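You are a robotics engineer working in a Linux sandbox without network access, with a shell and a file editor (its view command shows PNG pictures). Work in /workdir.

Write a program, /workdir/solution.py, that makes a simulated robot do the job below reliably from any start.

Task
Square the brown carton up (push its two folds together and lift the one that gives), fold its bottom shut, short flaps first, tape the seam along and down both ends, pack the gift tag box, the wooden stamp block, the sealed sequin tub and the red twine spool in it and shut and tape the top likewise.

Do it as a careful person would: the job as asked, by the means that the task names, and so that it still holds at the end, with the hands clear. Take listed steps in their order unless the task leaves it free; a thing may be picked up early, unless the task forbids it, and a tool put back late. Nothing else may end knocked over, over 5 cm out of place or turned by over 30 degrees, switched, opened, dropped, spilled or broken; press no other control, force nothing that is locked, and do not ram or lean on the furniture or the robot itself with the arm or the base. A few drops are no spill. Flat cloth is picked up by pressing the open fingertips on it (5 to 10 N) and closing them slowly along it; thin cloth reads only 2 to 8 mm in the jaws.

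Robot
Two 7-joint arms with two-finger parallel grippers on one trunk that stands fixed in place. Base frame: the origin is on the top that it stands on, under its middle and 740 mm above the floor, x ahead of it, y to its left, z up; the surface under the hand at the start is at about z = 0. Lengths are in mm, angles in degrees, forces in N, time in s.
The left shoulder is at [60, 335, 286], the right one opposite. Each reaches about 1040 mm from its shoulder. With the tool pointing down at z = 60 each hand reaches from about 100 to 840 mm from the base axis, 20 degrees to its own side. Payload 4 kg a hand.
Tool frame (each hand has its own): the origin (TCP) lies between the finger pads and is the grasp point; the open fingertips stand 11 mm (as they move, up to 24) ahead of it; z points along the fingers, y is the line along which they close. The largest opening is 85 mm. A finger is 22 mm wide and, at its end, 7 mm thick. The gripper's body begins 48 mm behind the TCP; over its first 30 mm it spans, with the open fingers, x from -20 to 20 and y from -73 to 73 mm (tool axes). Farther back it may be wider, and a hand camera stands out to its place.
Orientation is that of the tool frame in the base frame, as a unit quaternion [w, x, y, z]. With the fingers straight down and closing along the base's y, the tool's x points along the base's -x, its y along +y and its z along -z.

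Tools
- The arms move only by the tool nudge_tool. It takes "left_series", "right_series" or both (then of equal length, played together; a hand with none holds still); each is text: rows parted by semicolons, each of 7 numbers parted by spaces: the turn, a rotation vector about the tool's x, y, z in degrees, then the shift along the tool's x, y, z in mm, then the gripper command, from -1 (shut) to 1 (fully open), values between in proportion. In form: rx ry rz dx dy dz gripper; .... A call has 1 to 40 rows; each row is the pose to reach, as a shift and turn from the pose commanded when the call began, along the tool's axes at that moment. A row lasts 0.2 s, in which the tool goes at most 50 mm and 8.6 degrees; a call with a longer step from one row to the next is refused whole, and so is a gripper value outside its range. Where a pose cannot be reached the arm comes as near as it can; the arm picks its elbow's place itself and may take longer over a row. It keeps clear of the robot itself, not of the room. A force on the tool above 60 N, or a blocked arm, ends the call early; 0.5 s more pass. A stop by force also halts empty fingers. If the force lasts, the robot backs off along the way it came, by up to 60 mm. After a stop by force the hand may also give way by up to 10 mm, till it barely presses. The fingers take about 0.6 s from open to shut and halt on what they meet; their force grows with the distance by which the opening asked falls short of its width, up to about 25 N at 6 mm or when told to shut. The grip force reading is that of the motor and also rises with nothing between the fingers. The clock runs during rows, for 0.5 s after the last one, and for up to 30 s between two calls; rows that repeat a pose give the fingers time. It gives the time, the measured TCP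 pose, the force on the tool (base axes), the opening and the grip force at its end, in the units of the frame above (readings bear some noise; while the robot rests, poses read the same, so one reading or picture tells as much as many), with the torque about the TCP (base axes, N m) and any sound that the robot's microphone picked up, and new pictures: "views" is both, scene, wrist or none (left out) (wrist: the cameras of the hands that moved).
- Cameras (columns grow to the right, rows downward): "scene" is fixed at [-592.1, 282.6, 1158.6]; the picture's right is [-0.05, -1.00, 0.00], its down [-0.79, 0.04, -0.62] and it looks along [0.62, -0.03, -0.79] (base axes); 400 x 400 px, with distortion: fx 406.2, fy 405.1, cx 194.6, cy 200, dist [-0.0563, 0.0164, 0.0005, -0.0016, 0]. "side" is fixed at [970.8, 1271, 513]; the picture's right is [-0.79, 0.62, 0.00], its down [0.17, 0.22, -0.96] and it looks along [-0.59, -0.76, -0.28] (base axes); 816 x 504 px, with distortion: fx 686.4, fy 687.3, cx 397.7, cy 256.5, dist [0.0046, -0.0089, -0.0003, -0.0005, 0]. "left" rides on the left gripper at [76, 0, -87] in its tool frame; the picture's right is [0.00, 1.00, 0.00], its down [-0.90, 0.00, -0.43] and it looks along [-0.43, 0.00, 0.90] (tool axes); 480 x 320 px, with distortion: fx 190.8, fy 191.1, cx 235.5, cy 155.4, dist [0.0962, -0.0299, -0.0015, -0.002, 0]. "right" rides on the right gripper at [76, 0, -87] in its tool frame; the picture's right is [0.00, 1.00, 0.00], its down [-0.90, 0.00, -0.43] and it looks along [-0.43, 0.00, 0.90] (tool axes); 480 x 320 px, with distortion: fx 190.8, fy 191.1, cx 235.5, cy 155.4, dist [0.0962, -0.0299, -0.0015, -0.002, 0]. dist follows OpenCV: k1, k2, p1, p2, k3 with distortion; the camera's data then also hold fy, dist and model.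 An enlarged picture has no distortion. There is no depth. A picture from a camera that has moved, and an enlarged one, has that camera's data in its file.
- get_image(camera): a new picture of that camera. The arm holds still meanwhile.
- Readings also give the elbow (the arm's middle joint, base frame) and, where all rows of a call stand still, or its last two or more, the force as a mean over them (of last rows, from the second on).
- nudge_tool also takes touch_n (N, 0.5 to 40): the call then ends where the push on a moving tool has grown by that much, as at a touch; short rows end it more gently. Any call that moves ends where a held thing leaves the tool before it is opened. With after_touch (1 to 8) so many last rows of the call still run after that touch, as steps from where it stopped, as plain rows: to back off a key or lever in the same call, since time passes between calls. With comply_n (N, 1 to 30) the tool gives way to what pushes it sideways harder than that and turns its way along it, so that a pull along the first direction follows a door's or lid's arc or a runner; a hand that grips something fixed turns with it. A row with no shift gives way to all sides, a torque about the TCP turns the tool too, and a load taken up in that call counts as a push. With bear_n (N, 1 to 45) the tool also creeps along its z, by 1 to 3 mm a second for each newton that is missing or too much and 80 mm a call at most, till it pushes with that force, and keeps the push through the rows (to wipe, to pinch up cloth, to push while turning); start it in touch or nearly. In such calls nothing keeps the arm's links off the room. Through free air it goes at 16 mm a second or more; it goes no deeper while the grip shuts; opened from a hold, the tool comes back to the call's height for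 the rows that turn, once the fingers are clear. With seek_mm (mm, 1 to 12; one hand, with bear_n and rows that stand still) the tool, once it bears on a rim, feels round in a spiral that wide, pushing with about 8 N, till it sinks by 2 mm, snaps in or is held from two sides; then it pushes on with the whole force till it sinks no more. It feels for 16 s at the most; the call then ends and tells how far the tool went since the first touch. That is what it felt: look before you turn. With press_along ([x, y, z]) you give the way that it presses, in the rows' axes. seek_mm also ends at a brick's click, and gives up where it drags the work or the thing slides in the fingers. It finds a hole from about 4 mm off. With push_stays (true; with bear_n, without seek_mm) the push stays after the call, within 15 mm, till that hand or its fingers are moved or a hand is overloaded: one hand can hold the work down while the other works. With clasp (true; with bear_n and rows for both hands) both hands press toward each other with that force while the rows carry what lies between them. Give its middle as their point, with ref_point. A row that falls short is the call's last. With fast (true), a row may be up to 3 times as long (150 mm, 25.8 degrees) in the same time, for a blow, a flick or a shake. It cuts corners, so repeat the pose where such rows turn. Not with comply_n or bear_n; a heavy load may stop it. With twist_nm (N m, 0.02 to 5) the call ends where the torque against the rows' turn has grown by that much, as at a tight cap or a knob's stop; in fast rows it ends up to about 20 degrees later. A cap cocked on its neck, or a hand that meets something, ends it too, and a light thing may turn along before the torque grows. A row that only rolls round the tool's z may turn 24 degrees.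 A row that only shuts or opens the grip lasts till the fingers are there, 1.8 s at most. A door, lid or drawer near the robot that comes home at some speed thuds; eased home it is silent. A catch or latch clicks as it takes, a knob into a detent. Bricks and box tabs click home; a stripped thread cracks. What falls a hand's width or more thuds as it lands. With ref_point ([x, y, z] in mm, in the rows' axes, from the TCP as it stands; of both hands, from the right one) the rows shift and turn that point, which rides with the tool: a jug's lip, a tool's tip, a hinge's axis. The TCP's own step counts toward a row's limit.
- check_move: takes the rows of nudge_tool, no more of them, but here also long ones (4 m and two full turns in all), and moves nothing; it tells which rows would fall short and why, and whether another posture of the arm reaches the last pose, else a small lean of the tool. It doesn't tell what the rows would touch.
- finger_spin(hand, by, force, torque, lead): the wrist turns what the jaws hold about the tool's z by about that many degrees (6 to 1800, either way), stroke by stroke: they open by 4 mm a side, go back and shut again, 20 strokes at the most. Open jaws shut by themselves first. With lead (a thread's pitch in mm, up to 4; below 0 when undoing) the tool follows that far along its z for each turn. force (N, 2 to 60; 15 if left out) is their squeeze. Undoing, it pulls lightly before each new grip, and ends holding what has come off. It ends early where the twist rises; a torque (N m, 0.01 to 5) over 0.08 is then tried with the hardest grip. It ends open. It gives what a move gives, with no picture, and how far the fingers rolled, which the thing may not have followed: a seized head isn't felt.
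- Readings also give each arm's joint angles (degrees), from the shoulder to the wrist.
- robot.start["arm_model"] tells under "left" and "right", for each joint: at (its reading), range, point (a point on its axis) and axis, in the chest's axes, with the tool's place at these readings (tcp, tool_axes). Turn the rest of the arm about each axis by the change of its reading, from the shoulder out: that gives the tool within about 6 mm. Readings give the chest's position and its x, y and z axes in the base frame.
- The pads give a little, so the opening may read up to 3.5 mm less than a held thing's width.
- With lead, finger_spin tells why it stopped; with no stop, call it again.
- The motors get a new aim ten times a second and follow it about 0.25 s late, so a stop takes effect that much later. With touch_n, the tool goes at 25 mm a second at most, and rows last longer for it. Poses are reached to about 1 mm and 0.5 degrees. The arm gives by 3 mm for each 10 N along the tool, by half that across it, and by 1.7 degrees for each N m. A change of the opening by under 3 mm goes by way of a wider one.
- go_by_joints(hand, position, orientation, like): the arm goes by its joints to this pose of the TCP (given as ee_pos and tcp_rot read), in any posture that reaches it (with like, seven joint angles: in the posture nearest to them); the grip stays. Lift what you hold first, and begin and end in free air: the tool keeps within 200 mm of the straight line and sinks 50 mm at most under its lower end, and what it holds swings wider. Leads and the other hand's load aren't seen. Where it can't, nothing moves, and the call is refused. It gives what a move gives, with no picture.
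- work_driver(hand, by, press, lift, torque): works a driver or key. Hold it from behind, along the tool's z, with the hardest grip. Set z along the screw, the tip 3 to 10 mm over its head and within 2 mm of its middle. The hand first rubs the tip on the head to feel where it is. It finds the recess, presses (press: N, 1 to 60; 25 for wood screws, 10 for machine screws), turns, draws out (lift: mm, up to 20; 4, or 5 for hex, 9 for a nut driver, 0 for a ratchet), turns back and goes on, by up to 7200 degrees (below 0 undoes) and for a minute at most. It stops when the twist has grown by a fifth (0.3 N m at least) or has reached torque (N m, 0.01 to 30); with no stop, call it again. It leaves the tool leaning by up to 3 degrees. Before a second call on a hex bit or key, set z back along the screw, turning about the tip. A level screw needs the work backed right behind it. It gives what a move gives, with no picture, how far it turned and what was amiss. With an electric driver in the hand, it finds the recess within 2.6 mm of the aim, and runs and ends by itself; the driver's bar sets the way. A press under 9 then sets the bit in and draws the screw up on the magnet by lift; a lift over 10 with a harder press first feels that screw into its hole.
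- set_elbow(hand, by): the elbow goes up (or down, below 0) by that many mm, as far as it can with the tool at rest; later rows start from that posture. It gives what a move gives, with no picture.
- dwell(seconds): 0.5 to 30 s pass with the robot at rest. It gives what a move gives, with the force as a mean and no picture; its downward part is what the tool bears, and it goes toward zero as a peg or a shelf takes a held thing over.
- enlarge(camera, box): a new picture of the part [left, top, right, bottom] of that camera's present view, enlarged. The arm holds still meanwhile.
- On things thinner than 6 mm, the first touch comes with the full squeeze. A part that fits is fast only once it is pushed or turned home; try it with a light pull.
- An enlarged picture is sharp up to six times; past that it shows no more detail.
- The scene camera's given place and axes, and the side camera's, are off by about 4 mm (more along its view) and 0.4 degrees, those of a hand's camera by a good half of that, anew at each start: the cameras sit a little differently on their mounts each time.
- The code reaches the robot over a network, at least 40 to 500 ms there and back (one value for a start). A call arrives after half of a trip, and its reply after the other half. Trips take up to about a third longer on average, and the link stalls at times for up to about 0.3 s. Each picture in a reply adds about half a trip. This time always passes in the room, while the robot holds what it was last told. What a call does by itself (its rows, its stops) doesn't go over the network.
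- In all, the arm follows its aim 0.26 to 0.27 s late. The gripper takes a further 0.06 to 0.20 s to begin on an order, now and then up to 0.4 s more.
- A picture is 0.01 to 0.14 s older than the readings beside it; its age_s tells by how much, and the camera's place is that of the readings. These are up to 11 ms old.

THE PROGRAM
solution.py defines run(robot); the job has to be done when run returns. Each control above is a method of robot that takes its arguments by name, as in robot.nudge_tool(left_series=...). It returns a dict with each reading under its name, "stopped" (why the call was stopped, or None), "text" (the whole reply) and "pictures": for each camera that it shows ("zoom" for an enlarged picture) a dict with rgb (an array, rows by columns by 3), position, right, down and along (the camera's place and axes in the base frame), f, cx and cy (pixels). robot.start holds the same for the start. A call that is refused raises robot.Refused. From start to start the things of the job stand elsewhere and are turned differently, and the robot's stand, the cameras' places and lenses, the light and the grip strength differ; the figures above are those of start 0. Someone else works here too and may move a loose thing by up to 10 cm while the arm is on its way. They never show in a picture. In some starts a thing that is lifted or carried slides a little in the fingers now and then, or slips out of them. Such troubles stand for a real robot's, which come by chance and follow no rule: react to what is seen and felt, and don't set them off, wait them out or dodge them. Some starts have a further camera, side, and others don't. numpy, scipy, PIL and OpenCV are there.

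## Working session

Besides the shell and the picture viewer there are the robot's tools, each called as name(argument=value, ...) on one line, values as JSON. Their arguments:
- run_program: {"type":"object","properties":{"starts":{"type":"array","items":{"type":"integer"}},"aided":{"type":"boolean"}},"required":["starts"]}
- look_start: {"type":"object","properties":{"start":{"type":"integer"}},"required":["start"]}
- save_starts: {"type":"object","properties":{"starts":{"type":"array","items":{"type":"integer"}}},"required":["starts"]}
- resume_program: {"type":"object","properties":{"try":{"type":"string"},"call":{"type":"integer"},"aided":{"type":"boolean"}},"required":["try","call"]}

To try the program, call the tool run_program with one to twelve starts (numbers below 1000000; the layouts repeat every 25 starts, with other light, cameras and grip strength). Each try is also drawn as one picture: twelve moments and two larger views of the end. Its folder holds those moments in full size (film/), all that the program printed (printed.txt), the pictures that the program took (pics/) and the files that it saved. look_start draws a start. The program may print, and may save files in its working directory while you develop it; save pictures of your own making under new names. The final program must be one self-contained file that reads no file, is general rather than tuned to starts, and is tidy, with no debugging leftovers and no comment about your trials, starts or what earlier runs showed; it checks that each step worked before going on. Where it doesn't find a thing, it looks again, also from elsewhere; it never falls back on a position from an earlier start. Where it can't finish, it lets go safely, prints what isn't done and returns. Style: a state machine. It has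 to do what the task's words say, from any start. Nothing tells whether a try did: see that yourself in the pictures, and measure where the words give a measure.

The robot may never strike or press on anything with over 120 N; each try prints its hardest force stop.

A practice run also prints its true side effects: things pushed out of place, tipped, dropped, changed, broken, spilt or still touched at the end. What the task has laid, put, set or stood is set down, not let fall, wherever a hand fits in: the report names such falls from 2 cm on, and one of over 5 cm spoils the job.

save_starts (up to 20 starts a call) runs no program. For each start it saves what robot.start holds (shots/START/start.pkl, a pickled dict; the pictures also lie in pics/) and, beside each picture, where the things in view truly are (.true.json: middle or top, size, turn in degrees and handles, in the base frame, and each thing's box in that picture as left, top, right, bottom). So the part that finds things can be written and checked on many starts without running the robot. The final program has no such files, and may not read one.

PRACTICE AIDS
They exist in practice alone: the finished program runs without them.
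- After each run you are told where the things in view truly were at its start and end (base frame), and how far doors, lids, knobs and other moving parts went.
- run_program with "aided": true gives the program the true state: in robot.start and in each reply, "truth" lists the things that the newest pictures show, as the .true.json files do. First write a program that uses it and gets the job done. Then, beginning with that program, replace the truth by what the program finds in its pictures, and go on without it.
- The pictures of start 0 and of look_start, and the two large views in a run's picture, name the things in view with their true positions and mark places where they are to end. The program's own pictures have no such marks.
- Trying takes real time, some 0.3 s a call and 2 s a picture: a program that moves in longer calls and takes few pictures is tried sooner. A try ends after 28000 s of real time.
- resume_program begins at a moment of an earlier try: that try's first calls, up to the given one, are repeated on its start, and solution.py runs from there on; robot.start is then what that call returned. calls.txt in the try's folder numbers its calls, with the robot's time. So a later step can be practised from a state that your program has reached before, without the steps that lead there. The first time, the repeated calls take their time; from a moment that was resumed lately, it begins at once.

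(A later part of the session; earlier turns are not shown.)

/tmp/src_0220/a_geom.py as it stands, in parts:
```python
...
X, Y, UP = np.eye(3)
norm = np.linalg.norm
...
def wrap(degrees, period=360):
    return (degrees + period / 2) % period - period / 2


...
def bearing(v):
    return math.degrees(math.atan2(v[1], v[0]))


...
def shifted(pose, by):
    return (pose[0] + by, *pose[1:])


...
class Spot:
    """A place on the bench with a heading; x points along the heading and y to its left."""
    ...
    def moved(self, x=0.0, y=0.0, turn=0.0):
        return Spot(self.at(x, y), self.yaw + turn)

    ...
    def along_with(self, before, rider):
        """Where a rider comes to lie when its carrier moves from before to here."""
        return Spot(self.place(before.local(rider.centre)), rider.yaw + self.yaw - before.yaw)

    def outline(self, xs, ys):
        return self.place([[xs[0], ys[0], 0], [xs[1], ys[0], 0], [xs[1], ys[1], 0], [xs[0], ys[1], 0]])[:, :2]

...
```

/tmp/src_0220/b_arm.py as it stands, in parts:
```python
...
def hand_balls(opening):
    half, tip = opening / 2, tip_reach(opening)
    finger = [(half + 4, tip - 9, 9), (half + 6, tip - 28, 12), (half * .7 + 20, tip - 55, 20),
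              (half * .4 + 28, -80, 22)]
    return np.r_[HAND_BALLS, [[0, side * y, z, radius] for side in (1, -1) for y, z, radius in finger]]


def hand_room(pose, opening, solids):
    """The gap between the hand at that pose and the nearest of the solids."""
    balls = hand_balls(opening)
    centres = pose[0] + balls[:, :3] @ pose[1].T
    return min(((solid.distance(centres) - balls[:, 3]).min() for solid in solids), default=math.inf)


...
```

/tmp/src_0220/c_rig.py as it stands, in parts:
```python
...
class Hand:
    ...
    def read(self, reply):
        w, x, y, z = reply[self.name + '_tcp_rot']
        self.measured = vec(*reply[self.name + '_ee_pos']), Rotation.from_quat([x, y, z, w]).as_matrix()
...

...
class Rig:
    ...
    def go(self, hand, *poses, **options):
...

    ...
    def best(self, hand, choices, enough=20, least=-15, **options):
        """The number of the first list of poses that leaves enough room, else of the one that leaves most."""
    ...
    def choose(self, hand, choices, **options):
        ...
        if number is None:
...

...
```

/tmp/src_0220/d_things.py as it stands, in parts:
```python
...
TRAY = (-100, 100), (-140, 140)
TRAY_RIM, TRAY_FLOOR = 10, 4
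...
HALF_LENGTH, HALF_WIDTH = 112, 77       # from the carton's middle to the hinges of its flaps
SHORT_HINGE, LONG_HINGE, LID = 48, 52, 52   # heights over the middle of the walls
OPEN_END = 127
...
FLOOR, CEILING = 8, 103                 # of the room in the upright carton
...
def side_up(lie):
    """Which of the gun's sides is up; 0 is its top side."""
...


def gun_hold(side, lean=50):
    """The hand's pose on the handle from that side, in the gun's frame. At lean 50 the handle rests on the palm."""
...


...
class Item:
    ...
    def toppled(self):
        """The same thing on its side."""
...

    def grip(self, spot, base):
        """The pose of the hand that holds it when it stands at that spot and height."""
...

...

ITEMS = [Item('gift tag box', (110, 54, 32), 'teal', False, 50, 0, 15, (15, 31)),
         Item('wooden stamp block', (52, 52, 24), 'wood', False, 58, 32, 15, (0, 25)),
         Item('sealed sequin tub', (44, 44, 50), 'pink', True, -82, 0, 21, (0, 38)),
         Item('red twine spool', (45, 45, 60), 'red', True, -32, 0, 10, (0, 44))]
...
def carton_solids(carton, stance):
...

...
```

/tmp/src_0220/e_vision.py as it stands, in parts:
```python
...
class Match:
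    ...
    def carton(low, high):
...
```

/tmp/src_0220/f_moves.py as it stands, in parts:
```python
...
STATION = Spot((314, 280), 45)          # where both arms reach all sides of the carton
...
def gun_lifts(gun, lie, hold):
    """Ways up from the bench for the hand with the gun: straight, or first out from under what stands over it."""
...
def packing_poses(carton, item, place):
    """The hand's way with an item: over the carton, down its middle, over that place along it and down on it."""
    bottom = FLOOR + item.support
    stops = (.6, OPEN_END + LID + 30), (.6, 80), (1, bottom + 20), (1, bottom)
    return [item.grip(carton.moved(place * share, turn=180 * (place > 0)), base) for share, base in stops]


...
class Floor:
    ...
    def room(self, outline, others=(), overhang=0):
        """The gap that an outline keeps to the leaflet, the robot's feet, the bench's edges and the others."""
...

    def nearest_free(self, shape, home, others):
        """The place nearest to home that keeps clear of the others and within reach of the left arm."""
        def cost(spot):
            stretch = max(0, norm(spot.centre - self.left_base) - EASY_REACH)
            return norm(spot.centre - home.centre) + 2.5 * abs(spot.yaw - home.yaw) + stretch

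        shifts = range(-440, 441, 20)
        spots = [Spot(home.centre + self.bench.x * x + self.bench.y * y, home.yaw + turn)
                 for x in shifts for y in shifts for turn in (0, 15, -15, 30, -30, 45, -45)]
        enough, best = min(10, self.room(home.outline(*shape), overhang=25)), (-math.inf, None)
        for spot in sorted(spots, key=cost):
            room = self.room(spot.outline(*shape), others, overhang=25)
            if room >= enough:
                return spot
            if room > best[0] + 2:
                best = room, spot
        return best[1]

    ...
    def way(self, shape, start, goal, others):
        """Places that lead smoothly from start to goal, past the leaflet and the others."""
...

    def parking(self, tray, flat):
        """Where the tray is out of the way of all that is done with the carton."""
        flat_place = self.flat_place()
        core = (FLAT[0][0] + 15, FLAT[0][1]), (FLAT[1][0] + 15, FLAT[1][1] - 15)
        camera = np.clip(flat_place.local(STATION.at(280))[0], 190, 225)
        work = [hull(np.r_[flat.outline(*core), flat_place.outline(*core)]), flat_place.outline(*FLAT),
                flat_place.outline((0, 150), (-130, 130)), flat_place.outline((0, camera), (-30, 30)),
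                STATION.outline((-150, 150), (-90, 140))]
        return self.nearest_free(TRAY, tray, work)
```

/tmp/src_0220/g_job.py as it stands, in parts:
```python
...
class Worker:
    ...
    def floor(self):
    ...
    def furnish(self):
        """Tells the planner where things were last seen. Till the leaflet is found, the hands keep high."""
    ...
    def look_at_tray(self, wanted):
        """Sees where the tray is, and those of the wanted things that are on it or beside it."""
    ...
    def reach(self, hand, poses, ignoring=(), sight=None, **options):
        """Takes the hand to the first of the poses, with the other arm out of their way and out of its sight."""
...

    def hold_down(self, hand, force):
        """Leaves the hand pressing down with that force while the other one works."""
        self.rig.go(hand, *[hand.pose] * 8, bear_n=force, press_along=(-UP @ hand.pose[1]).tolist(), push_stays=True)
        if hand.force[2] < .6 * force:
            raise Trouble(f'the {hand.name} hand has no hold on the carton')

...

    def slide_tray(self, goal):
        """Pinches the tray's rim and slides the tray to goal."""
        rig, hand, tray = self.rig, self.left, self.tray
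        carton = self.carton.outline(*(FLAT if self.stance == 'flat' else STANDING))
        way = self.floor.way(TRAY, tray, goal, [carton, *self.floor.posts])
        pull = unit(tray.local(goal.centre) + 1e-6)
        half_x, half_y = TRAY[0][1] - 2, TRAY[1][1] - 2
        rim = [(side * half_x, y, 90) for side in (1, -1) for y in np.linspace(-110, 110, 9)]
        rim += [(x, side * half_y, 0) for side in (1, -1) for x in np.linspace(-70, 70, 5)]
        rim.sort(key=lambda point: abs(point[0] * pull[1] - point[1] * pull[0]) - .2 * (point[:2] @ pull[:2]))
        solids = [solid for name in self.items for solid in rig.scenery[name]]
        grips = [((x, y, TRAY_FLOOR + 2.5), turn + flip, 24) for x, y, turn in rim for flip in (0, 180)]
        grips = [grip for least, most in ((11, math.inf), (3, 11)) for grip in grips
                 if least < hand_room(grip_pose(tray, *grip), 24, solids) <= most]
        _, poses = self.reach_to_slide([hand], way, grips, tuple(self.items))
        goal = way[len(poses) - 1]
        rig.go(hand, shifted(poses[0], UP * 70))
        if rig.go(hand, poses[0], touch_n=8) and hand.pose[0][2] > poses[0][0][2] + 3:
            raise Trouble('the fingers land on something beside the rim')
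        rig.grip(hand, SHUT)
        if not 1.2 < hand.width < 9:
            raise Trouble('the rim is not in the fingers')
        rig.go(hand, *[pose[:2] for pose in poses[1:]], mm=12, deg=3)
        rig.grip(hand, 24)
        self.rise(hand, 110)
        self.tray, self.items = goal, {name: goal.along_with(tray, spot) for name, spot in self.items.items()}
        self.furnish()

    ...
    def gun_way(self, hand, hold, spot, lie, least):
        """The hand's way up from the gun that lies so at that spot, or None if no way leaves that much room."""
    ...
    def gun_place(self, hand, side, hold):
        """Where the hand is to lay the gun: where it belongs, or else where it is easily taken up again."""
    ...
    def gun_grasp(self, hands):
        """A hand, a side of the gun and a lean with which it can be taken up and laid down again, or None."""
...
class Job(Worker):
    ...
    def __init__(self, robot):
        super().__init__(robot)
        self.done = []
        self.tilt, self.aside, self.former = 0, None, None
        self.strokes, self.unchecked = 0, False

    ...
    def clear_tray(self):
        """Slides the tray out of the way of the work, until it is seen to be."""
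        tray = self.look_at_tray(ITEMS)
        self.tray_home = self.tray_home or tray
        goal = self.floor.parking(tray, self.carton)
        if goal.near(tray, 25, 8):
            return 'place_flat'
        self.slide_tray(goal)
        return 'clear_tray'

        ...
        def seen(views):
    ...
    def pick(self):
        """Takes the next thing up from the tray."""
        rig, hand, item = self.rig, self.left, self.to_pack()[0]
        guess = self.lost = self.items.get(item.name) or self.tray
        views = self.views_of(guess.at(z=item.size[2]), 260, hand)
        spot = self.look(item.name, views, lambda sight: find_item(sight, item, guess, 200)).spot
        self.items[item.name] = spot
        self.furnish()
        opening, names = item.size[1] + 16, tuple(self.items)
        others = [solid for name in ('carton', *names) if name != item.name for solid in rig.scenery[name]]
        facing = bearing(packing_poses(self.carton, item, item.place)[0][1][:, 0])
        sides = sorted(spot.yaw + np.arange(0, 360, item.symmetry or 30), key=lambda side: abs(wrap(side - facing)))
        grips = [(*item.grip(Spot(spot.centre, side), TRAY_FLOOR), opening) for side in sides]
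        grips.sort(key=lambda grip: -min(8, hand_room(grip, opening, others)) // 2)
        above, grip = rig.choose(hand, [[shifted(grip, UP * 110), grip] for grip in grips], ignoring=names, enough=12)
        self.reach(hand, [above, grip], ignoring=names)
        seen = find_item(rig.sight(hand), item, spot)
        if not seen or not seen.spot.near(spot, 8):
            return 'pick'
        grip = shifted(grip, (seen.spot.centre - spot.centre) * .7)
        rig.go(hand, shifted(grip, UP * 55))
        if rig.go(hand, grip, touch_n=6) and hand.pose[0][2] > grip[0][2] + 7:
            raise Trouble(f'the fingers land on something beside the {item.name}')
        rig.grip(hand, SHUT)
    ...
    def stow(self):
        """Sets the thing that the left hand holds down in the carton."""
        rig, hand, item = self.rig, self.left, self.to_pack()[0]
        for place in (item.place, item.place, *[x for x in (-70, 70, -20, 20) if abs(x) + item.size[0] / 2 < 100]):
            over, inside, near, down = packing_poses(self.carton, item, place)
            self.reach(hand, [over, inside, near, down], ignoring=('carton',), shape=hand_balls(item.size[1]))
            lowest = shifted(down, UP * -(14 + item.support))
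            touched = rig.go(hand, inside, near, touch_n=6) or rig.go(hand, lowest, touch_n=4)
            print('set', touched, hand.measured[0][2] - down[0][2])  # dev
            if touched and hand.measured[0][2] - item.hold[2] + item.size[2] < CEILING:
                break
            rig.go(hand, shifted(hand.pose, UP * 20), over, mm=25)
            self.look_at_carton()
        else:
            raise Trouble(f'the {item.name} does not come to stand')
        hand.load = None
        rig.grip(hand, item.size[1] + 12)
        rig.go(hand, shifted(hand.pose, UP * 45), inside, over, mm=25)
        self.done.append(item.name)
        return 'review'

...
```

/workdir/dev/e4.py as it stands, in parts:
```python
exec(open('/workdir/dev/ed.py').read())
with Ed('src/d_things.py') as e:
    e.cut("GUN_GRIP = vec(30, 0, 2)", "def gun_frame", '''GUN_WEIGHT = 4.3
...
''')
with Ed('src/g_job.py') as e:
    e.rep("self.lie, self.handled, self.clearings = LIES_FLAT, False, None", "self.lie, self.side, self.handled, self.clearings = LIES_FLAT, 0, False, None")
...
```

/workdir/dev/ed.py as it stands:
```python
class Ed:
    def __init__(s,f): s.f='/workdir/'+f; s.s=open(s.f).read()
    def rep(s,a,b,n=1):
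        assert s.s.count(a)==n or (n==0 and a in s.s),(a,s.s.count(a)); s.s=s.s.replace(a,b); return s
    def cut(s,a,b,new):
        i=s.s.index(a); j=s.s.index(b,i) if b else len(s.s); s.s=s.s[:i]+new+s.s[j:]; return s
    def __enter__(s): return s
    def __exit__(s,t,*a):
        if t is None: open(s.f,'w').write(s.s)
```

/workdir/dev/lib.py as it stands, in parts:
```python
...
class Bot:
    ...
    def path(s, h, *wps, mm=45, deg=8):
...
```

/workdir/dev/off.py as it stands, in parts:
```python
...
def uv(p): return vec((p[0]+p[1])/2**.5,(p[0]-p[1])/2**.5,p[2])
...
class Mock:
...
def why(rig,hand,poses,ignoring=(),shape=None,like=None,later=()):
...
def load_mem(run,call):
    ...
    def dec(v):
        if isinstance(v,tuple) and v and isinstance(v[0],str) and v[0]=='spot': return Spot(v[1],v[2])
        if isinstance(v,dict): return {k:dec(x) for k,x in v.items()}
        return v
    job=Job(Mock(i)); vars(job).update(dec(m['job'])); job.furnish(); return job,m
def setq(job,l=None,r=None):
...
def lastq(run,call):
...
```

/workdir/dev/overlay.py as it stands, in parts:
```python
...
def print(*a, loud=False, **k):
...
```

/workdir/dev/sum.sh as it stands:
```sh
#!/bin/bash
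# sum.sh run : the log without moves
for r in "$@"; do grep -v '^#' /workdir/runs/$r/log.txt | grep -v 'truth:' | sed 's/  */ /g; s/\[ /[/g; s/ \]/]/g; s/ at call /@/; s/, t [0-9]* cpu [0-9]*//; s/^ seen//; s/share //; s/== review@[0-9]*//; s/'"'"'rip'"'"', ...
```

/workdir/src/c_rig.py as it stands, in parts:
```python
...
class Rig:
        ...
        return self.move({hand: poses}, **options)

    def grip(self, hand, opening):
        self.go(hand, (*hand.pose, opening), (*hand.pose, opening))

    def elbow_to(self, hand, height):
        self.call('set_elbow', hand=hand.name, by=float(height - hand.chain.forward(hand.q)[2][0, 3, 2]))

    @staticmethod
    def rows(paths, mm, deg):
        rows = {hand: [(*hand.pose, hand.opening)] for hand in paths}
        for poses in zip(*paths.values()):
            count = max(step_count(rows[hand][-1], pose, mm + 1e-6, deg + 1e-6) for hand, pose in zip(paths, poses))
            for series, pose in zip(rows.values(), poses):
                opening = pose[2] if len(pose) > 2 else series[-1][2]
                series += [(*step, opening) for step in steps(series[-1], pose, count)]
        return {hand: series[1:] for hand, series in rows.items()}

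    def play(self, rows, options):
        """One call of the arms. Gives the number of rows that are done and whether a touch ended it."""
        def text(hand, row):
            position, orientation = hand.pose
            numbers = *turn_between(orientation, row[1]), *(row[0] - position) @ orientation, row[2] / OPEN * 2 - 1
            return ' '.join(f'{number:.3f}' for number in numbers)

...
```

```bash
cd /workdir && python3 - <<'E'
exec(open('/workdir/dev/ed.py').read())
with Ed('src/d_things.py') as e:
    e.rep("'teal', False, 50, 0, 15","'teal', False, 54, 0, 15")
    e.rep("'pink', True, -82, 0, 21","'pink', True, -85, 0, 21")
with Ed('src/f_moves.py') as e:
    e.rep('''    """The hand's way with an item: over the carton, down its middle, over that place along it and down on it."""
    bottom = FLOOR + item.support
    stops = (.6, OPEN_END + LID + 30), (.6, 80), (1, bottom + 20), (1, bottom)
    return [item.grip(carton.moved(place * share, turn=180 * (place > 0)), base) for share, base in stops]
''','''    """The hand's way with an item: over the carton, down clear of its ends, over that place along it and down on it."""
    bottom, clear = FLOOR + item.support, np.clip(place, -50, 34)
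    stops = (clear, OPEN_END + LID + 30), (clear, 80), (place, bottom + 20), (place, bottom)
    return [item.grip(carton.moved(x, turn=180 * (place > 0)), base) for x, base in stops]
''')
with Ed('src/g_job.py') as e:
    e.rep('''        for place in (item.place, item.place, *[x for x in (-70, 70, -20, 20) if abs(x) + item.size[0] / 2 < 100]):
            over, inside, near, down = packing_poses(self.carton, item, place)
            self.reach(hand, [over, inside, near, down], ignoring=('carton',), shape=hand_balls(item.size[1]))
            lowest = shifted(down, UP * -(14 + item.support))
            touched = rig.go(hand, inside, near, touch_n=6) or rig.go(hand, lowest, touch_n=4)
            print('set', touched, hand.measured[0][2] - down[0][2])  # dev
            if touched and hand.measured[0][2] - item.hold[2] + item.size[2] < CEILING:
                break
''','''        places = [(item.place + by, 5) for by in (0, -5, 4)]
        places += [(x, CEILING - FLOOR - item.support - item.size[2]) for x in (item.place, -20, 20, -70, 70)
                   if abs(x) + item.size[0] / 2 < HALF_LENGTH]
        for place, leeway in places:
            over, inside, near, down = packing_poses(self.carton, item, place)
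            self.reach(hand, [over, inside, near, down], ignoring=('carton',), shape=hand_balls(item.size[1]))
            rig.go(hand, inside, near, touch_n=6)
            if self.set_down(hand, down, 14 + item.support) < leeway:
                break
''')
    e.rep('''    def hold_down(self, hand, force):''','''    def set_down(self, hand, pose, depth):
        """Lowers the load through the pose till it stands, not just brushes something. Gives how far over the pose."""
        height = math.inf
        for _ in range(4):
            if not self.rig.go(hand, shifted(pose, UP * -depth), touch_n=4):
                return math.inf
            last, height = height, hand.measured[0][2] - pose[0][2]
            print('set', True, height)  # dev
            if height < 3 and depth < 20 or abs(height) < 3 or height > last - 2:
                break
        return height

    def hold_down(self, hand, force):''')
E
python3 - <<'E'
exec(open('/workdir/dev/ed.py').read())
with Ed('/workdir/src/g_job.py') as e:
    e.rep("if height < 3 and depth < 20 or abs(height) < 3 or height > last - 2:","if abs(height) < 3 or height > last - 2:")
E
W=300 dev/sum.sh 080_start148 | tail -22; ls runs/080_start148 | grep "mem.*pick\|png" | head
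```

```text
put_gun_down@167  in hand [-23.3 -0.6 -20.2] [36.6 -17.4 50.8] planned [-20.8 0. -21.7] [38.4 -17. 47.4]  tape gun [-12.5 250.2] yaw -89.8 0.88 n 131 err [4.8 -1.9 0.2]   carton bottom up [427.1 29.8] yaw 42.8 [79.3 76.3 58.9 57.] 0.95 n 208 err [1.3 1.8 -0.2] 
take_gun@184  tape gun [-11. 250.5] yaw -89.5 0.90 n 134 err [3.9 -0.6 0.5] 
hold_seam@193  carton bottom up [424. 31.5] yaw 43.3 [81. 77.6 53.3 57.4] 0.67 n 131 err [-1.8 0.1 0.3] tilt 0 
tape@208  in hand [-21.3 -0.3 -24.9] [39.2 -17.4 46.9] planned [-20.8 0. -21.7] [38.4 -17. 47.4] wall -119.80273286110274 -111.39077460110147 top 1.0571428571428498 [rrrr'rip'] far 102.09586835953712 [rrrrrrrrrr'rip'] [rrrrrrrrrrrr'snap'] 
put_gun_down@240  in hand [-28. -0.8 -18.3] [39.2 -16.4 46.9] planned [-20.8 0. -21.7] [38.4 -17. 47.4]  tape gun [-7.2 246.1] yaw -88.1 0.90 n 134 err [3.1 -0.1 0.9]   carton bottom up [422.5 31.3] yaw 43.2 [79.1 78.5 89.8 89.8] 0.74 n 169 err [1.4 -2.5 0.2] 
check_tape@257 taped 1 [np.True_, np.True_] taped -1 [np.True_, np.True_]   carton bottom up [424.5 27.7] yaw 43.0 [73.4 76.2 89.8 89.4] 0.89 n 209 err [3.3 1.2 0.] 
roll@271 tilt -3.0474377086986486 spin 156 squeeze 9.608506737697606 tilt 0.08396073074282759 spin 161.28222536174434 squeeze 8.565529716120503   carton on its side [420.9 26.9] yaw 44.8 [0.4 1.5 0. 1.] 0.85 n 142 err [2.7 -0. -0.2] 
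roll@293 tilt -4.291655964346629 spin 156 squeeze 8.238991911789665 tilt -1.726299185495755 spin 163.43887033820081 squeeze 7.355676457258426   carton upright [420.7 29.1] yaw 44.4 [0.5 0.4 0.3 1.8] 0.94 n 144 err [-0.9 -0.8 0.4] 
pick@313  gift tag box [395.8 442.] yaw 12.4 1.00 n 65 err [0.7 0.5 0.4] pick: the left hand cannot get there 
recover@319  leaflet [141.2 435.8] yaw 101.2 0.86 n 242 err [1.8 0.7 0.2]   carton upright [420.4 27.4] yaw 44.5 [0.5 0.6 1.5 0.6] 0.94 n 145 err [-1.2 0.9 0.5] 
seek_item@324  lies (110, 54, 32)  gift tag box [397.1 442.1] yaw 12.7 1.00 n 46 err [-0.4 -0.1 0.7]  lies (110, 54, 32)  gift tag box [397. 442.3] yaw 12.7 1.00 n 55 err [-0.4 0.2 0.7]   carton upright [420.6 28.4] yaw 44.5 [0.4 0.6 0.8 1.2] 0.95 n 145 err [-1. -0.1 0.5] 
pick@330  gift tag box [395.6 441.8] yaw 12.4 1.00 n 65 err [1. 0.5 0.4] pick: the left hand cannot get there 
recover@336  leaflet [141.3 436.] yaw 101.2 0.86 n 244 err [1.7 0.5 0.2]   carton upright [420.4 26.8] yaw 44.6 [0.5 0.7 2. 0.2] 0.95 n 146 err [-1.3 1.5 0.6] 
seek_item@342  lies (110, 54, 32)  gift tag box [397.3 442.3] yaw 12.8 1.00 n 46 err [-0.7 -0.1 0.8]  lies (110, 54, 32)  gift tag box [396.6 441.8] yaw 12.5 1.00 n 55 err [0.2 -0.1 0.5]   carton upright [420.6 28.2] yaw 44.5 [0.5 0.5 1. 1.1] 0.94 n 144 err [-1. 0.1 0.5] 
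pick@349  gift tag box [395.6 441.9] yaw 12.4 1.00 n 65 err [0.9 0.6 0.4] pick: the left hand cannot get there 
recover@353  leaflet [141. 436.1] yaw 101.3 0.86 n 242 err [1.5 0.7 0.3]   carton upright [420.2 28.3] yaw 44.5 [0.3 0.4 0.6 1.5] 0.95 n 145 err [-1.5 -0. 0.5] 
seek_item@359  lies (110, 54, 32)  gift tag box [397.4 441.8] yaw 12.5 1.00 n 46 err [-0.5 -0.5 0.5]  lies (110, 54, 32)  gift tag box [396.6 441.9] yaw 12.2 1.00 n 55 err [0.1 -0. 0.2]   carton upright [420.8 27.7] yaw 44.5 [0.3 0.5 1.3 0.7] 0.94 n 144 err [-0.8 0.6 0.5] 
pick@366  gift tag box [395.7 441.7] yaw 12.4 1.00 n 65 err [1. 0.3 0.4] pick: the left hand cannot get there 
recover@370  leaflet [141.2 436.3] yaw 101.3 0.87 n 244 err [1.5 0.4 0.3]   carton upright [420.2 28.1] yaw 44.5 [0.4 0.6 1. 1.3] 0.93 n 145 err [-1.5 0.2 0.5] 
give_up@375 Not done: packing the gift tag box; packing the wooden stamp block; packing the sealed sequin tub; packing the red twine spool; shutting and taping its top; putting the tape gun and the tray back 
over@375, t 1077 give_up MB 341 cpu 311 

film.png
mem313_pick.pkl
mem330_pick.pkl
mem349_pick.pkl
mem366_pick.pkl
s320_trouble.png
s337_trouble.png
s354_trouble.png
s371_trouble.pngTraceback (most recent call last):
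  File "<stdin>", line 2, in <module>
  File "<string>", line 2, in __init__
FileNotFoundError: [Errno 2] No such file or directory: '/workdir//workdir/src/g_job.py'
```

```bash
cd /workdir && python3 - <<'E'
exec(open('/workdir/dev/ed.py').read())
with Ed('src/g_job.py') as e:
    e.rep("if height < 3 and depth < 20 or abs(height) < 3 or height > last - 2:","if abs(height) < 3 or height > last - 2:")
E
cat > /tmp/t1.py <<'E'
exec(open('/workdir/dev/off.py').read())
job,m=load_mem('080_start148',330)
job.goods={i.name:i for i in ITEMS}; job.furnish()
setq(job,*lastq('080_start148',335))
print('tray',job.tray.centre,job.tray.yaw,'home',job.tray_home.centre,job.tray_home.yaw,'base',job.left.chain.base, job.right.chain.base, 'dist',norm(job.tray.centre-job.left.chain.base))
rig=job.rig
for item in ITEMS:
    spot=job.items[item.name]; print(item.name,spot.centre,spot.yaw,norm(spot.centre-job.left.chain.base))
    for side in spot.yaw+np.arange(0,360,item.symmetry or 90):
        g=(*item.grip(Spot(spot.centre,side),TRAY_FLOOR),item.size[1]+16)
        print('   ',round(side),[why(rig,h,[shifted(g,UP*110),g],tuple(job.items)) for h in (job.left,job.right)])
E
python3 /tmp/t1.py; W=260 dev/sum.sh 080_start148 | head -8; W=260 dev/sum.sh 080_start131 | head -8
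```

```text
survey@0  bench [286.4 -373.7] yaw 90.1 0.45 n 44   
seek_gun@9  tape gun [-379.9 419.9] yaw -4.1 0.89 n 103 err [1.5 -2.5 0.9]  
clear_tray@13  tray [382.7 31.3] yaw -6.2 0.70 n 62 err [5.5 7.2 -0.2] 
clear_tray@26  tray [504.6 253.1] yaw -5.8 0.93 n 112 err [-4. 1.8 0.2] 
clear_tray@35  tray [449.9 372.] yaw 9.3 0.85 n 102 err [-2.8 2.4 0.3] 
place_flat@37  carton [-7.2 219.5] yaw 95.8 [2.4] 0.80 n 128 err [0.8 0.8 -0.2] 
place_flat@48  carton [409.9 34.] yaw 50.0 [3.5] 0.91 n 131 err [-0.4 -1.5 0.] 

survey@0  bench [288.2 -366.4] yaw 90.6 0.52 n 48   
seek_gun@13  tape gun [-333. 449.4] yaw -7.5 0.84 n 90 err [0.5 -1.2 0.5]  
clear_tray@20  tray [370.6 30.7] yaw 37.5 0.82 n 80 err [4. 1.6 0.5] 
clear_tray@53  tray [571.4 290.3] yaw -7.0 0.98 n 119 err [-5.3 7.6 0.] 
place_flat@58  carton [24.9 207.5] yaw 79.8 [3.] 0.88 n 135  
place_flat@77  carton [408.3 47.5] yaw 56.2 [2.3] 0.99 n 164  
place_flat@91  carton [419.5 25.9] yaw 49.8 [1.6] 0.91 n 135  Traceback (most recent call last):
  File "/tmp/t1.py", line 2, in <module>
    job,m=load_mem('080_start148',330)
          ~~~~~~~~^^^^^^^^^^^^^^^^^^^^
  File "<string>", line 69, in load_mem
  File "/workdir/src/g_job.py", line 34, in furnish
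    scenery[name] = item_solids(self.goods[name], spot)
                    ~~~~~~~~~~~^^^^^^^^^^^^^^^^^^^^^^^^
  File "/workdir/src/d_things.py", line 124, in item_solids
    length, width, height = item.size
                            ^^^^^^^^^
AttributeError: 'tuple' object has no attribute 'size'
```

View /workdir/runs/080_start148/film.png

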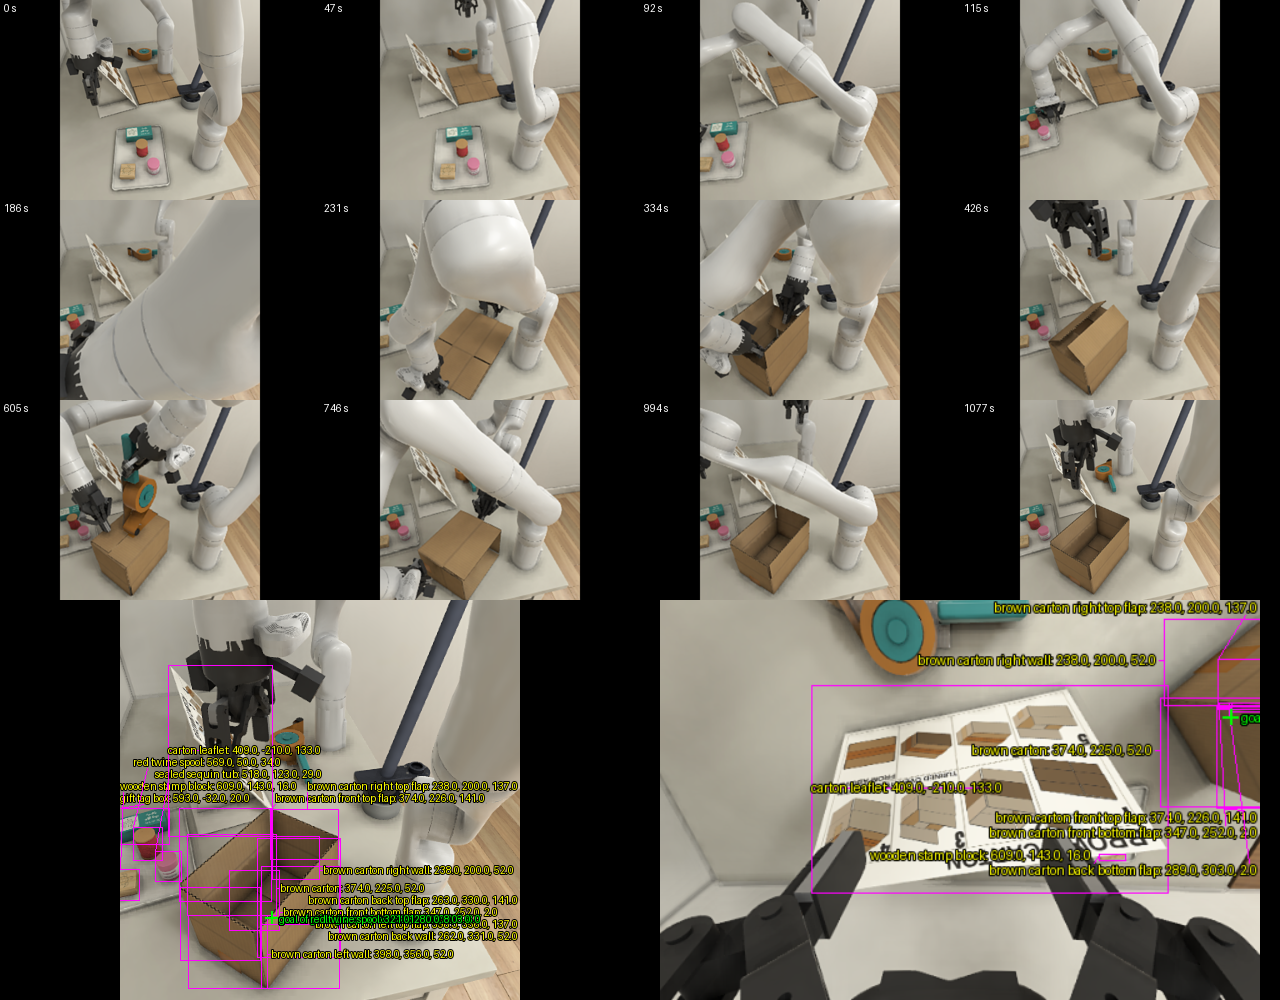

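```bash
cd /workdir && python3 - <<'E'
s=open('dev/off.py').read()
s=s.replace("""        if isinstance(v,dict): return {k:dec(x) for k,x in v.items()}
        return v
    job=Job""","""        if isinstance(v,tuple) and v and isinstance(v[0],str) and v[0]=='item': it=next(i for i in ITEMS if i.name==v[1]); return it.toppled() if v[2] else it
        if isinstance(v,dict): return {k:dec(x) for k,x in v.items()}
        return v
    job=Job""")
open('dev/off.py','w').write(s)
E
python3 /tmp/t1.py; awk '/== clear_tray at call 13/,/== place_flat at call 37/' runs/080_start148/log.txt | cut -c1-150 | grep -v truth
```

```text
tray [581.2  55.1   0. ] 9.344986785915927 home [292.8 248.4   0. ] -6.160807251187766 base [ 60. 330.   0.] [  60. -330.    0.] dist 589.2279264601991
gift tag box [593.4 -32.1   0. ] 12.673840357100309 644.7105699083847
    13 ['-19 wall ball 16 step 0/4 [-148  -75 -111   12  -75  113  -36]', 'none']
    193 ['-16 leaflet ball 23 step 3/4 [-168  -87   67   72  110  114   90]', 'none']
wooden stamp block [608.1 143.4   0. ] 5.654149012385456 578.9714777103637
    6 ['-12 wall ball 17 step 3/4 [ 28  58  36  50 -32  94  -7]', 'none']
    96 ['48 wall ball 30 step 3/4 [-142  -55 -118   78  -63   80  -68]', 'none']
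    186 ['50 wall ball 25 step 0/4 [ -9  51 -59  88  62  62 109]', '-26 other arm ball 16 step 0/4 [-118  -84  -65   45 -100   97  168]']
    276 ['45 wall ball 35 step 3/4 [ 47  58  54  63 -29  80  81]', 'none']
sealed sequin tub [516.2 123.1   0. ] 9.113380766180047 500.92326256168195
    9 ['49 wall ball 16 step 0/4 [ 30  49  24  68 -24  88 -14]', 'none']
    99 ['40 carton ball 27 step 3/4 [ 30  32  26 102 -44  52 -78]', 'none']
    189 ['47 leaflet ball 27 step 1/4 [ -9  48 -71 106  74  67  81]', '6 other arm ball 17 step 0/4 [-111  -47 -142   77  160  -47  -24]']
    279 ['50 leaflet ball 18 step 3/4 [ 22  46 -22  73  30  81  31]', 'none']
red twine spool [567.  52.   0.] 9.499330036317499 578.2548617132206
    9 ['38 wall ball 23 step 0/4 [-133  -63 -109   56  -58  100   -5]', 'none']
    99 ['50 leaflet ball 32 step 3/4 [  35   40   20   79  -25   60 -108]', 'none']
    189 ['39 leaflet ball 27 step 1/4 [ -1  71 -92  79  82  95  93]', 'none']
    279 ['50 leaflet ball 28 step 3/4 [ 16  55 -42  59  39  86  28]', 'none']
== clear_tray at call 13, t 52 cpu 17
#14 t58 n l [240.6 -69.6 290.7] F [-0.2 -0.6 -0.7] w85 [ 55 -26  -2 128  -1  78 123]  
#15 t59 g l [238.7 -68.3 291. ] F [ 0.  -0.6  0.4] w85 [ 46 -26  -7 127  -3  78 128]  
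    seen tray  [382.7  31.3] yaw -6.2  share 0.70 n 62 err [ 5.5  7.2 -0.2]
#17 t72 n l [228.3  18.3 250.1] F [ 0.1 -0.4 -0.2] w24 [ 26  -1  -5 124 -19  71  59]  
#18 t74 g l [228.7  19.4 249.6] F [ 0.5 -0.2 -0.5] w24 [ 46  -2  14 124 -18  70  58]  
#19 t79 n l [421.6 124.2 137.8] F [0.2 0.6 0.2] w24 [ 56  24  47 120 -24  46 -78]  
#20 t81 g l [422.6 125.7 139.3] F [-0.1 -0.4  0.4] w24 [ 70  35  73 120 -41  56 -58]  
#21 t82 n l [423.1 124.3  97.8] F [-0.6 -0.1 -0.7] w24 [ 65  38  66 124 -48  50 -53]  
#22 t85 n l [421.5 124.7  31.3] F [ 0.6 -0.3 -1. ] w24 [ 58  46  56 127 -61  42 -43]  
#23 t87 n l [421.8 124.8  31.3] F [1.4 0.3 0.6] w3 [ 58  46  56 127 -61  42 -42]  
#24 t92 n l [538.4 348.   31.5] F [-1.3 -2.3  6. ] w3 [ 44  65  55  72 -53  69 -71]  
#25 t94 n l [538.3 348.   31.4] F [0.1 0.  0.2] w24 [ 44  65  55  72 -53  69 -71]  
#26 t95 n l [536.7 346.9 139.7] F [0.2 0.2 0.7] w24 [ 44  57  59  67 -47  80 -75]  
== clear_tray at call 26, t 95 cpu 27
#27 t97 n l [513.1 240.8 299.3] F [-0.9 -0.4 -0.1] w85 [ 52  37  68  76 -34  89 -72]  
    seen tray  [504.6 253.1] yaw -5.8  share 0.93 n 112 err [-4.   1.8  0.2]
#29 t104 n l [443.6 174.8 144. ] F [ 0.7 -0.4 -0.2] w24 [ 64  38  67 111 -41  60 -63]  
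#30 t105 n l [442.5 179.5  97.5] F [1.3 0.3 0. ] w24 [ 61  42  62 112 -46  55 -60]  
#31 t108 n l [444.3 176.1  30.3] F [-0.5  0.2 -0.2] w24 [ 56  49  54 116 -57  46 -51]  
#32 t109 n l [444.1 175.9  30.3] F [-0.7 -1.7  0.9] w3 [ 56  49  54 116 -57  46 -51]  
#33 t114 n l [369.3 310.9  29.9] F [ 1.8 -2.   4.5] w3 [ 66  58  57  94 -56  60 -90]  
#34 t115 n l [369.  311.2  29.9] F [-0.4 -0.4  0. ] w24 [ 66  58  57  94 -56  60 -91]  
#35 t117 n l [370.7 314.2 137.7] F [ 0.6 -1.  -0.6] w24 [ 68  50  63  88 -46  71 -97]  
== clear_tray at call 35, t 117 cpu 32
#36 t118 n l [456.8 347.2 300.1] F [-0.4  0.2  0.3] w85 [  52   46   64   56  -41   97 -102]  
    seen tray  [449.9 372. ] yaw 9.3  share 0.85 n 102 err [-2.8  2.4  0.3]
== place_flat at call 37, t 118 cpu 36
```

```bash
cd /workdir && python3 - <<'E'
exec(open('/workdir/dev/ed.py').read())
with Ed('src/f_moves.py') as e:
    e.rep('''    def nearest_free(self, shape, home, others):
        """The place nearest to home that keeps clear of the others and within reach of the left arm."""''','''    def nearest_free(self, shape, home, others, suits=bool):
        """The place nearest to home that suits, keeps clear of the others and is within reach of the left arm."""''')
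    e.rep("            if room >= enough:\n                return spot\n            if room > best[0] + 2:","            if room >= enough and suits(spot):\n                return spot\n            if min(room, enough) > best[0] + 2:")
    e.rep("best = room, spot","best = min(room, enough), spot")
    e.rep('''    def parking(self, tray, flat):
        """Where the tray is out of the way of all that is done with the carton."""''','''    def parking(self, tray, flat, suits):
        """A place for the tray that suits and is out of the way of all that is done with the carton."""''')
    e.rep("return self.nearest_free(TRAY, tray, work)","return self.nearest_free(TRAY, tray, work, suits)")
with Ed('src/g_job.py') as e:
    e.rep('''        tray = self.look_at_tray(ITEMS)
        self.tray_home = self.tray_home or tray
        goal = self.floor.parking(tray, self.carton)
        if goal.near(tray, 25, 8):
            return 'place_flat'
        self.slide_tray(goal)
''','''        def suits(goal):
            return all(self.rig.best(self.left, self.item_ways(self.goods[name], goal.along_with(tray, spot)), 8, 8,
                                     ignoring=('other arm', *self.items), later=carton_solids(STATION, 'upright'))
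                       is not None for name, spot in self.items.items())

        tray = self.look_at_tray(ITEMS)
        self.tray_home = self.tray_home or tray
        if not self.parking or not self.parking.near(tray, 25, 8):
            self.parking = self.floor.parking(tray, self.carton, suits)
        if self.parking.near(tray, 25, 8):
            return 'place_flat'
        self.slide_tray(self.parking)
''')
    e.rep("self.tilt, self.aside, self.former = 0, None, None","self.tilt, self.aside, self.former, self.parking = 0, None, None, None")
    e.rep('''        opening, names = item.size[1] + 16, tuple(self.items)
        others = [solid for name in ('carton', *names) if name != item.name for solid in rig.scenery[name]]
        facing = bearing(packing_poses(self.carton, item, item.place)[0][1][:, 0])
        sides = sorted(spot.yaw + np.arange(0, 360, item.symmetry or 30), key=lambda side: abs(wrap(side - facing)))
        grips = [(*item.grip(Spot(spot.centre, side), TRAY_FLOOR), opening) for side in sides]
        grips.sort(key=lambda grip: -min(8, hand_room(grip, opening, others)) // 2)
        above, grip = rig.choose(hand, [[shifted(grip, UP * 110), grip] for grip in grips], ignoring=names, enough=12)
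''','''        names, ways = tuple(self.items), self.item_ways(item, spot)
        others = [solid for name in ('carton', *names) if name != item.name for solid in rig.scenery[name]]
        ways.sort(key=lambda way: -min(8, hand_room(way[1], way[1][2], others)) // 2)
        above, grip = rig.choose(hand, ways, ignoring=(*names, 'other arm'), enough=12)
''')
    e.rep('''    def slide_tray(self, goal):''','''    @staticmethod
    def item_ways(item, spot):
        """The hand's ways down on an item that stands there, those with the least turn toward the carton first."""
        facing = bearing(packing_poses(STATION, item, item.place)[0][1][:, 0])
        sides = sorted(spot.yaw + np.arange(0, 360, item.symmetry or 30), key=lambda side: abs(wrap(side - facing)))
        grips = [(*item.grip(Spot(spot.centre, side), TRAY_FLOOR), item.size[1] + 16) for side in sides]
        return [[shifted(grip, UP * 110), grip] for grip in grips]

    def slide_tray(self, goal):''')
E
cat > /tmp/t2.py <<'E'
exec(open('/workdir/dev/off.py').read())
import os
for d in sorted(glob.glob('/workdir/runs/0[78][01]_start*'))[::-1]:
    i=int(d.split('start')[1])
    if i%25 in globals().setdefault('seen',set()): continue
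    fs=sorted(glob.glob(d+'/mem*_clear_tray.pkl'))
    nxt=sorted(glob.glob(d+'/mem*_clear_tray.pkl'))[1:2] or sorted(glob.glob(d+'/mem*_place_flat.pkl'))[:1]
    if not nxt: continue
    seen.add(i%25)
    job,m=load_mem(os.path.basename(d),int(os.path.basename(nxt[0])[3:6]))
    job.goods={i.name:i for i in ITEMS}
    tray=job.tray_home; job.items={n:tray.along_with(job.tray,s) for n,s in job.items.items()}; job.furnish(); self=job; N=[0]
    def suits(goal):
        N[0]+=1
        return all(self.rig.best(self.left, self.item_ways(self.goods[name], goal.along_with(tray, spot)), 8, 8,
                                     ignoring=('other arm', *self.items), later=carton_solids(STATION, 'upright'))
                       is not None for name, spot in self.items.items())
    t=time.time(); a=job.floor.parking(tray,job.carton,bool); t1=time.time(); b=job.floor.parking(tray,job.carton,suits)
    print(i,i%25,len(job.items),'home',uv(tray.centre)[:2],round(tray.yaw),'old',uv(a.centre)[:2],round(a.yaw),'new',uv(b.centre)[:2],round(b.yaw),N,'%.1f %.1f s'%(t1-t,time.time()-t1),flush=True)
E
timeout 500 python3 /tmp/t2.py
```

```text
148 23 4 home [382.7  31.3] -6 old [496.3 342.3] -6 new [496.3 342.3] -6 [1] 2.3 2.5 s
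143 18 4 home [ 671.9 -105.6] -31 old [ 731.9 -125.8] -46 new [ 731.9 -125.8] -46 [1] 0.6 0.8 s
142 17 4 home [643.5 -59.1] -25 old [ 723.6 -159. ] -40 new [ 723.6 -159. ] -40 [1] 0.8 1.0 s
136 11 4 home [603.   90.5] 28 old [663.1 230.4] 28 new [663.1 230.4] 28 [1] 1.3 1.3 s
133 8 4 home [ 616.4 -106. ] -53 old [640.  253.8] -53 new [640.  253.8] -53 [1] 2.2 2.6 s
132 7 4 home [ 573.4 -116.6] -62 old [554.2 263.4] -47 new [554.2 263.4] -47 [1] 2.1 2.2 s
131 6 4 home [370.6  30.7] 37 old [571.2 283.2] -8 new [571.2 283.2] -8 [0] 3.3 3.3 s
130 5 4 home [601.3 -69.7] -74 old [564.3 250.6] -44 new [564.3 250.6] -44 [1] 2.3 2.7 s
129 4 4 home [552.9 -23.4] 39 old [513.5 276.7] 39 new [513.5 276.7] 39 [1] 1.9 2.0 s
128 3 4 home [530.8 -23.3] -76 old [ 730.1 -144.3] -46 new [ 730.1 -144.3] -46 [1] 1.9 2.1 s
127 2 4 home [635.5 -11.8] 15 old [715.8 108. ] 15 new [715.8 108. ] 15 [1] 0.8 1.0 s
125 0 4 home [521.6 -48.9] 60 old [741.4 -90. ] 60 new [741.4 -90. ] 60 [1] 1.1 1.5 s
122 22 4 home [ 580.4 -101.3] 53 old [541.7 278.8] 53 new [541.7 278.8] 53 [1] 2.4 2.3 s
121 21 4 home [614.6 -91.4] -25 old [674.4 208.6] -25 new [674.4 208.6] -25 [1] 2.3 2.3 s
120 20 4 home [615.4 -34.6] -27 old [635.2 225.4] -27 new [635.2 225.4] -27 [1] 1.7 1.8 s
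119 19 4 home [510.8 -56.3] -4 old [691.9 182.9] -4 new [691.9 182.9] -4 [1] 2.1 2.4 s
116 16 4 home [580.9 -41.8] -69 old [560.1 258.1] -54 new [560.1 258.1] -54 [1] 2.2 2.2 s
115 15 4 home [554.2  77.8] 41 old [754.1  57. ] 41 new [754.1  57. ] 41 [1] 1.2 1.4 s
114 14 4 home [652.9 -52.4] 31 old [772.9 -53.3] 46 new [772.9 -53.3] 46 [1] 0.8 1.0 s
113 13 4 home [ 621.6 -101.7] 45 old [ 761.6 -102. ] 45 new [ 761.6 -102. ] 45 [1] 0.8 1.0 s
101 1 4 home [615.7  13.1] 84 old [556.5 293.3] 69 new [556.5 293.3] 69 [1] 2.0 2.3 s
112 12 4 home [590.2 -54.5] -5 old [691.2 185. ] -5 new [691.2 185. ] -5 [1] 1.7 2.1 s
110 10 4 home [707.3 -70.6] 34 old [529.7 290.6] 34 new [529.7 290.6] 34 [1] 2.2 2.0 s
109 9 4 home [593.6 -55. ] 61 old [694.1 184.8] 46 new [694.1 184.8] 46 [1] 2.0 2.3 s
```

```bash
cd /workdir && python3 - <<'E'
exec(open('/workdir/dev/ed.py').read())
with Ed('src/f_moves.py') as e:
    e.rep('''best = min(10, self.room(home.outline(*shape), overhang=25)), (-math.inf, None)''','''best = min(10, self.room(home.outline(*shape), overhang=25)), (-math.inf, home)''')
    e.rep('''            if room >= enough and suits(spot):
                return spot
            if min(room, enough) > best[0] + 2:
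                best = min(room, enough), spot
''','''            if room >= min(enough, best[0] + 2) and suits(spot):
                best = room, spot
                if room >= enough:
                    break
''')
E
cat > /tmp/t2.py <<'E'
exec(open('/workdir/dev/off.py').read())
for run,call in (('080_start148',26),('080_start148',35),('080_start148',37),('080_start131',53),('080_start131',58),('070_start123',None)):
    if call is None:
        call=int(sorted(glob.glob('/workdir/runs/%s/mem*_place_flat.pkl'%run))[0].split('/')[-1][3:6])
    job,m=load_mem(run,call)
    job.goods={i.name:i for i in ITEMS}
    for tray in (job.tray,job.tray_home):
        job.items={n:tray.along_with(job.tray,s) for n,s in job.items.items()}; job.tray=tray; job.furnish(); self=job; N=[0]
        def suits(goal):
            N[0]+=1
            return all(self.rig.best(self.left, self.item_ways(self.goods[name], goal.along_with(tray, spot)), 8, 8,
                                         ignoring=('other arm', *self.items), later=carton_solids(STATION, 'upright'))
                           is not None for name, spot in self.items.items())
        t=time.time(); a=job.floor.parking(tray,job.carton,bool); t1=time.time(); b=job.floor.parking(tray,job.carton,suits)
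        print(run,call,'from',uv(tray.centre)[:2],round(tray.yaw),'old',uv(a.centre)[:2],round(a.yaw),'new',uv(b.centre)[:2],round(b.yaw),N,'%.1f %.1f s'%(t1-t,time.time()-t1),flush=True)
E
timeout 500 python3 /tmp/t2.py
cat > /tmp/t3.py <<'E'
exec(open('/workdir/dev/off.py').read())
job,m=load_mem('080_start136',406)
job.goods={i.name:i for i in ITEMS}; job.furnish()
setq(job,*lastq('080_start136',408)); rig=job.rig
print(job.gun.centre,job.gun.yaw,job.lie,job.left.q,job.right.q)
t=time.time(); g=job.gun_grasp([job.left,job.right]); print(g[0].name,g[1:],time.time()-t)
upper=side_up(job.lie)
for side,lean in [(0,36),(0,20)]+[(upper,l) for l in (50,25,0)]:
    lifts=gun_lifts(job.gun,job.lie,gun_hold(side,lean)); grip=lifts[0][0]
    near=shifted(grip,UP*50 if side==upper else grip[1][:,2]*-50); way=[(*shifted(near,UP*60),52),near,grip,shifted(grip,UP*160)]
    for h in (job.left,job.right):
        print(side,lean,h.name,why(rig,h,way,('handle','gun','other arm')), '|', why(rig,h,way[:1],('other arm',)), [job.gun_way(h,gun_hold(side,lean),job.gun,job.lie,l) is not None for l in (10,-10)], bool(job.gun_place(h,side,gun_hold(side))))
E
timeout 500 python3 /tmp/t3.py; awk '/== bring_gun at call 406/,/== recover at call 409/' runs/080_start136/log.txt | cut -c1-150
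```

```text
080_start148 26 from [496.1 254.3] -6 old [496.2 339.1] -6 new [496.2 339.1] -6 [12] 0.5 2.7 s
080_start148 26 from [382.7  31.3] -6 old [496.3 342.3] -6 new [496.3 342.3] -6 [1223] 2.1 122.8 s
080_start148 35 from [448.2 366.3] 9 old [448.2 366.3] 9 new [476.5 366.3] -6 [9] 0.4 5.7 s
080_start148 35 from [382.7  31.3] -6 old [496.3 342.3] -6 new [496.3 342.3] -6 [1223] 2.5 124.2 s
080_start148 37 from [449.9 372. ] 9 old [449.9 372. ] 9 new [478.1 343.7] 9 [12] 0.4 4.8 s
080_start148 37 from [382.7  31.3] -6 old [496.3 342.3] -6 new [496.3 342.3] -6 [1223] 2.2 121.7 s
080_start131 53 from [571.2 283.2] -8 old [557.2 297.5] -8 new [557.2 297.5] -8 [2] 0.3 0.9 s
[-154.8   24.     0. ] 26.789500534665358 (np.float64(-89.1439934103778), np.float64(21.395163147276733), np.float64(-0.4180489929176587)) [  84.  -29.  -14.  131.  -13.   64. -157.] [-25. -44. -14. 127. 142. -86.  70.]
left (3, 50) 1.7463574409484863
0 36 left 3 bracket ball 32 step 6/9 [-167   95   48   80   16   94  155] | 29 handle ball 32 step 0/1 [   2  -88 -149   78   30   98  142] [False, False] True
0 36 right none | none [False, False] True
0 20 left 2 bracket ball 32 step 6/9 [-149   97   58   97    7   72  165] | 39 handle ball 32 step 0/1 [  14  -84 -146   95   32   80  140] [False, False] True
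0 20 right none | none [False, False] True
3 50 left none | none [False, True] True
3 50 right -9 bracket ball 28 step 1/9 [ -25  -56 -172   94   49   85 -152] | 6 joint 3 step 0/1 [ -25  -56 -172   94   49   85 -152] [False, True] True
3 25 left -6 bracket ball 28 step 2/9 [ -39  -49 -163   81    7   94 -154] | 14 bracket ball 28 step 0/1 [ -35  -50 -156   81    3   94 -149] [False, True] True
3 25 right -6 bracket ball 28 step 2/9 [ -24  -41 -160  100   34   64 -133] | 14 bracket ball 28 step 0/1 [ -28  -40 -166  101 -143  -66   43] [False, True] True
3 0 left -3 bracket ball 28 step 1/9 [ -35  -33 -153  100   -3   69 -144] | 9 mast ball 26 step 0/1 [ -19  -41 -125   99  -19   74 -127] [False, True] True
3 0 right -2 bracket ball 30 step 3/9 [ -17  -36 -129  104   -7   51  -87] | 9 mast ball 26 step 0/1 [ -18  -35 -131  104   -6   51  -89] [False, True] True
== bring_gun at call 406, t 985 cpu 182
#407 t990 n l [  95.3 -128.6  286.4] F [0.3 0.3 0.3] w85 [  71  -31  -19  131  -18   66 -148]  
#408 t991 g l [  95.2 -127.8  285.7] F [ 0.1 -0.2  0. ] w85 [  84  -29  -14  131  -13   64 -157]  
    seen tape gun  [ -92.2 -126.2] yaw 26.8 [-89.1  21.4  -0.6] share 0.82 n 75 err [-1.3  0.6  0.8]
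bring_gun: no free way for the left arm
== recover at call 409, t 991 cpu 192
```

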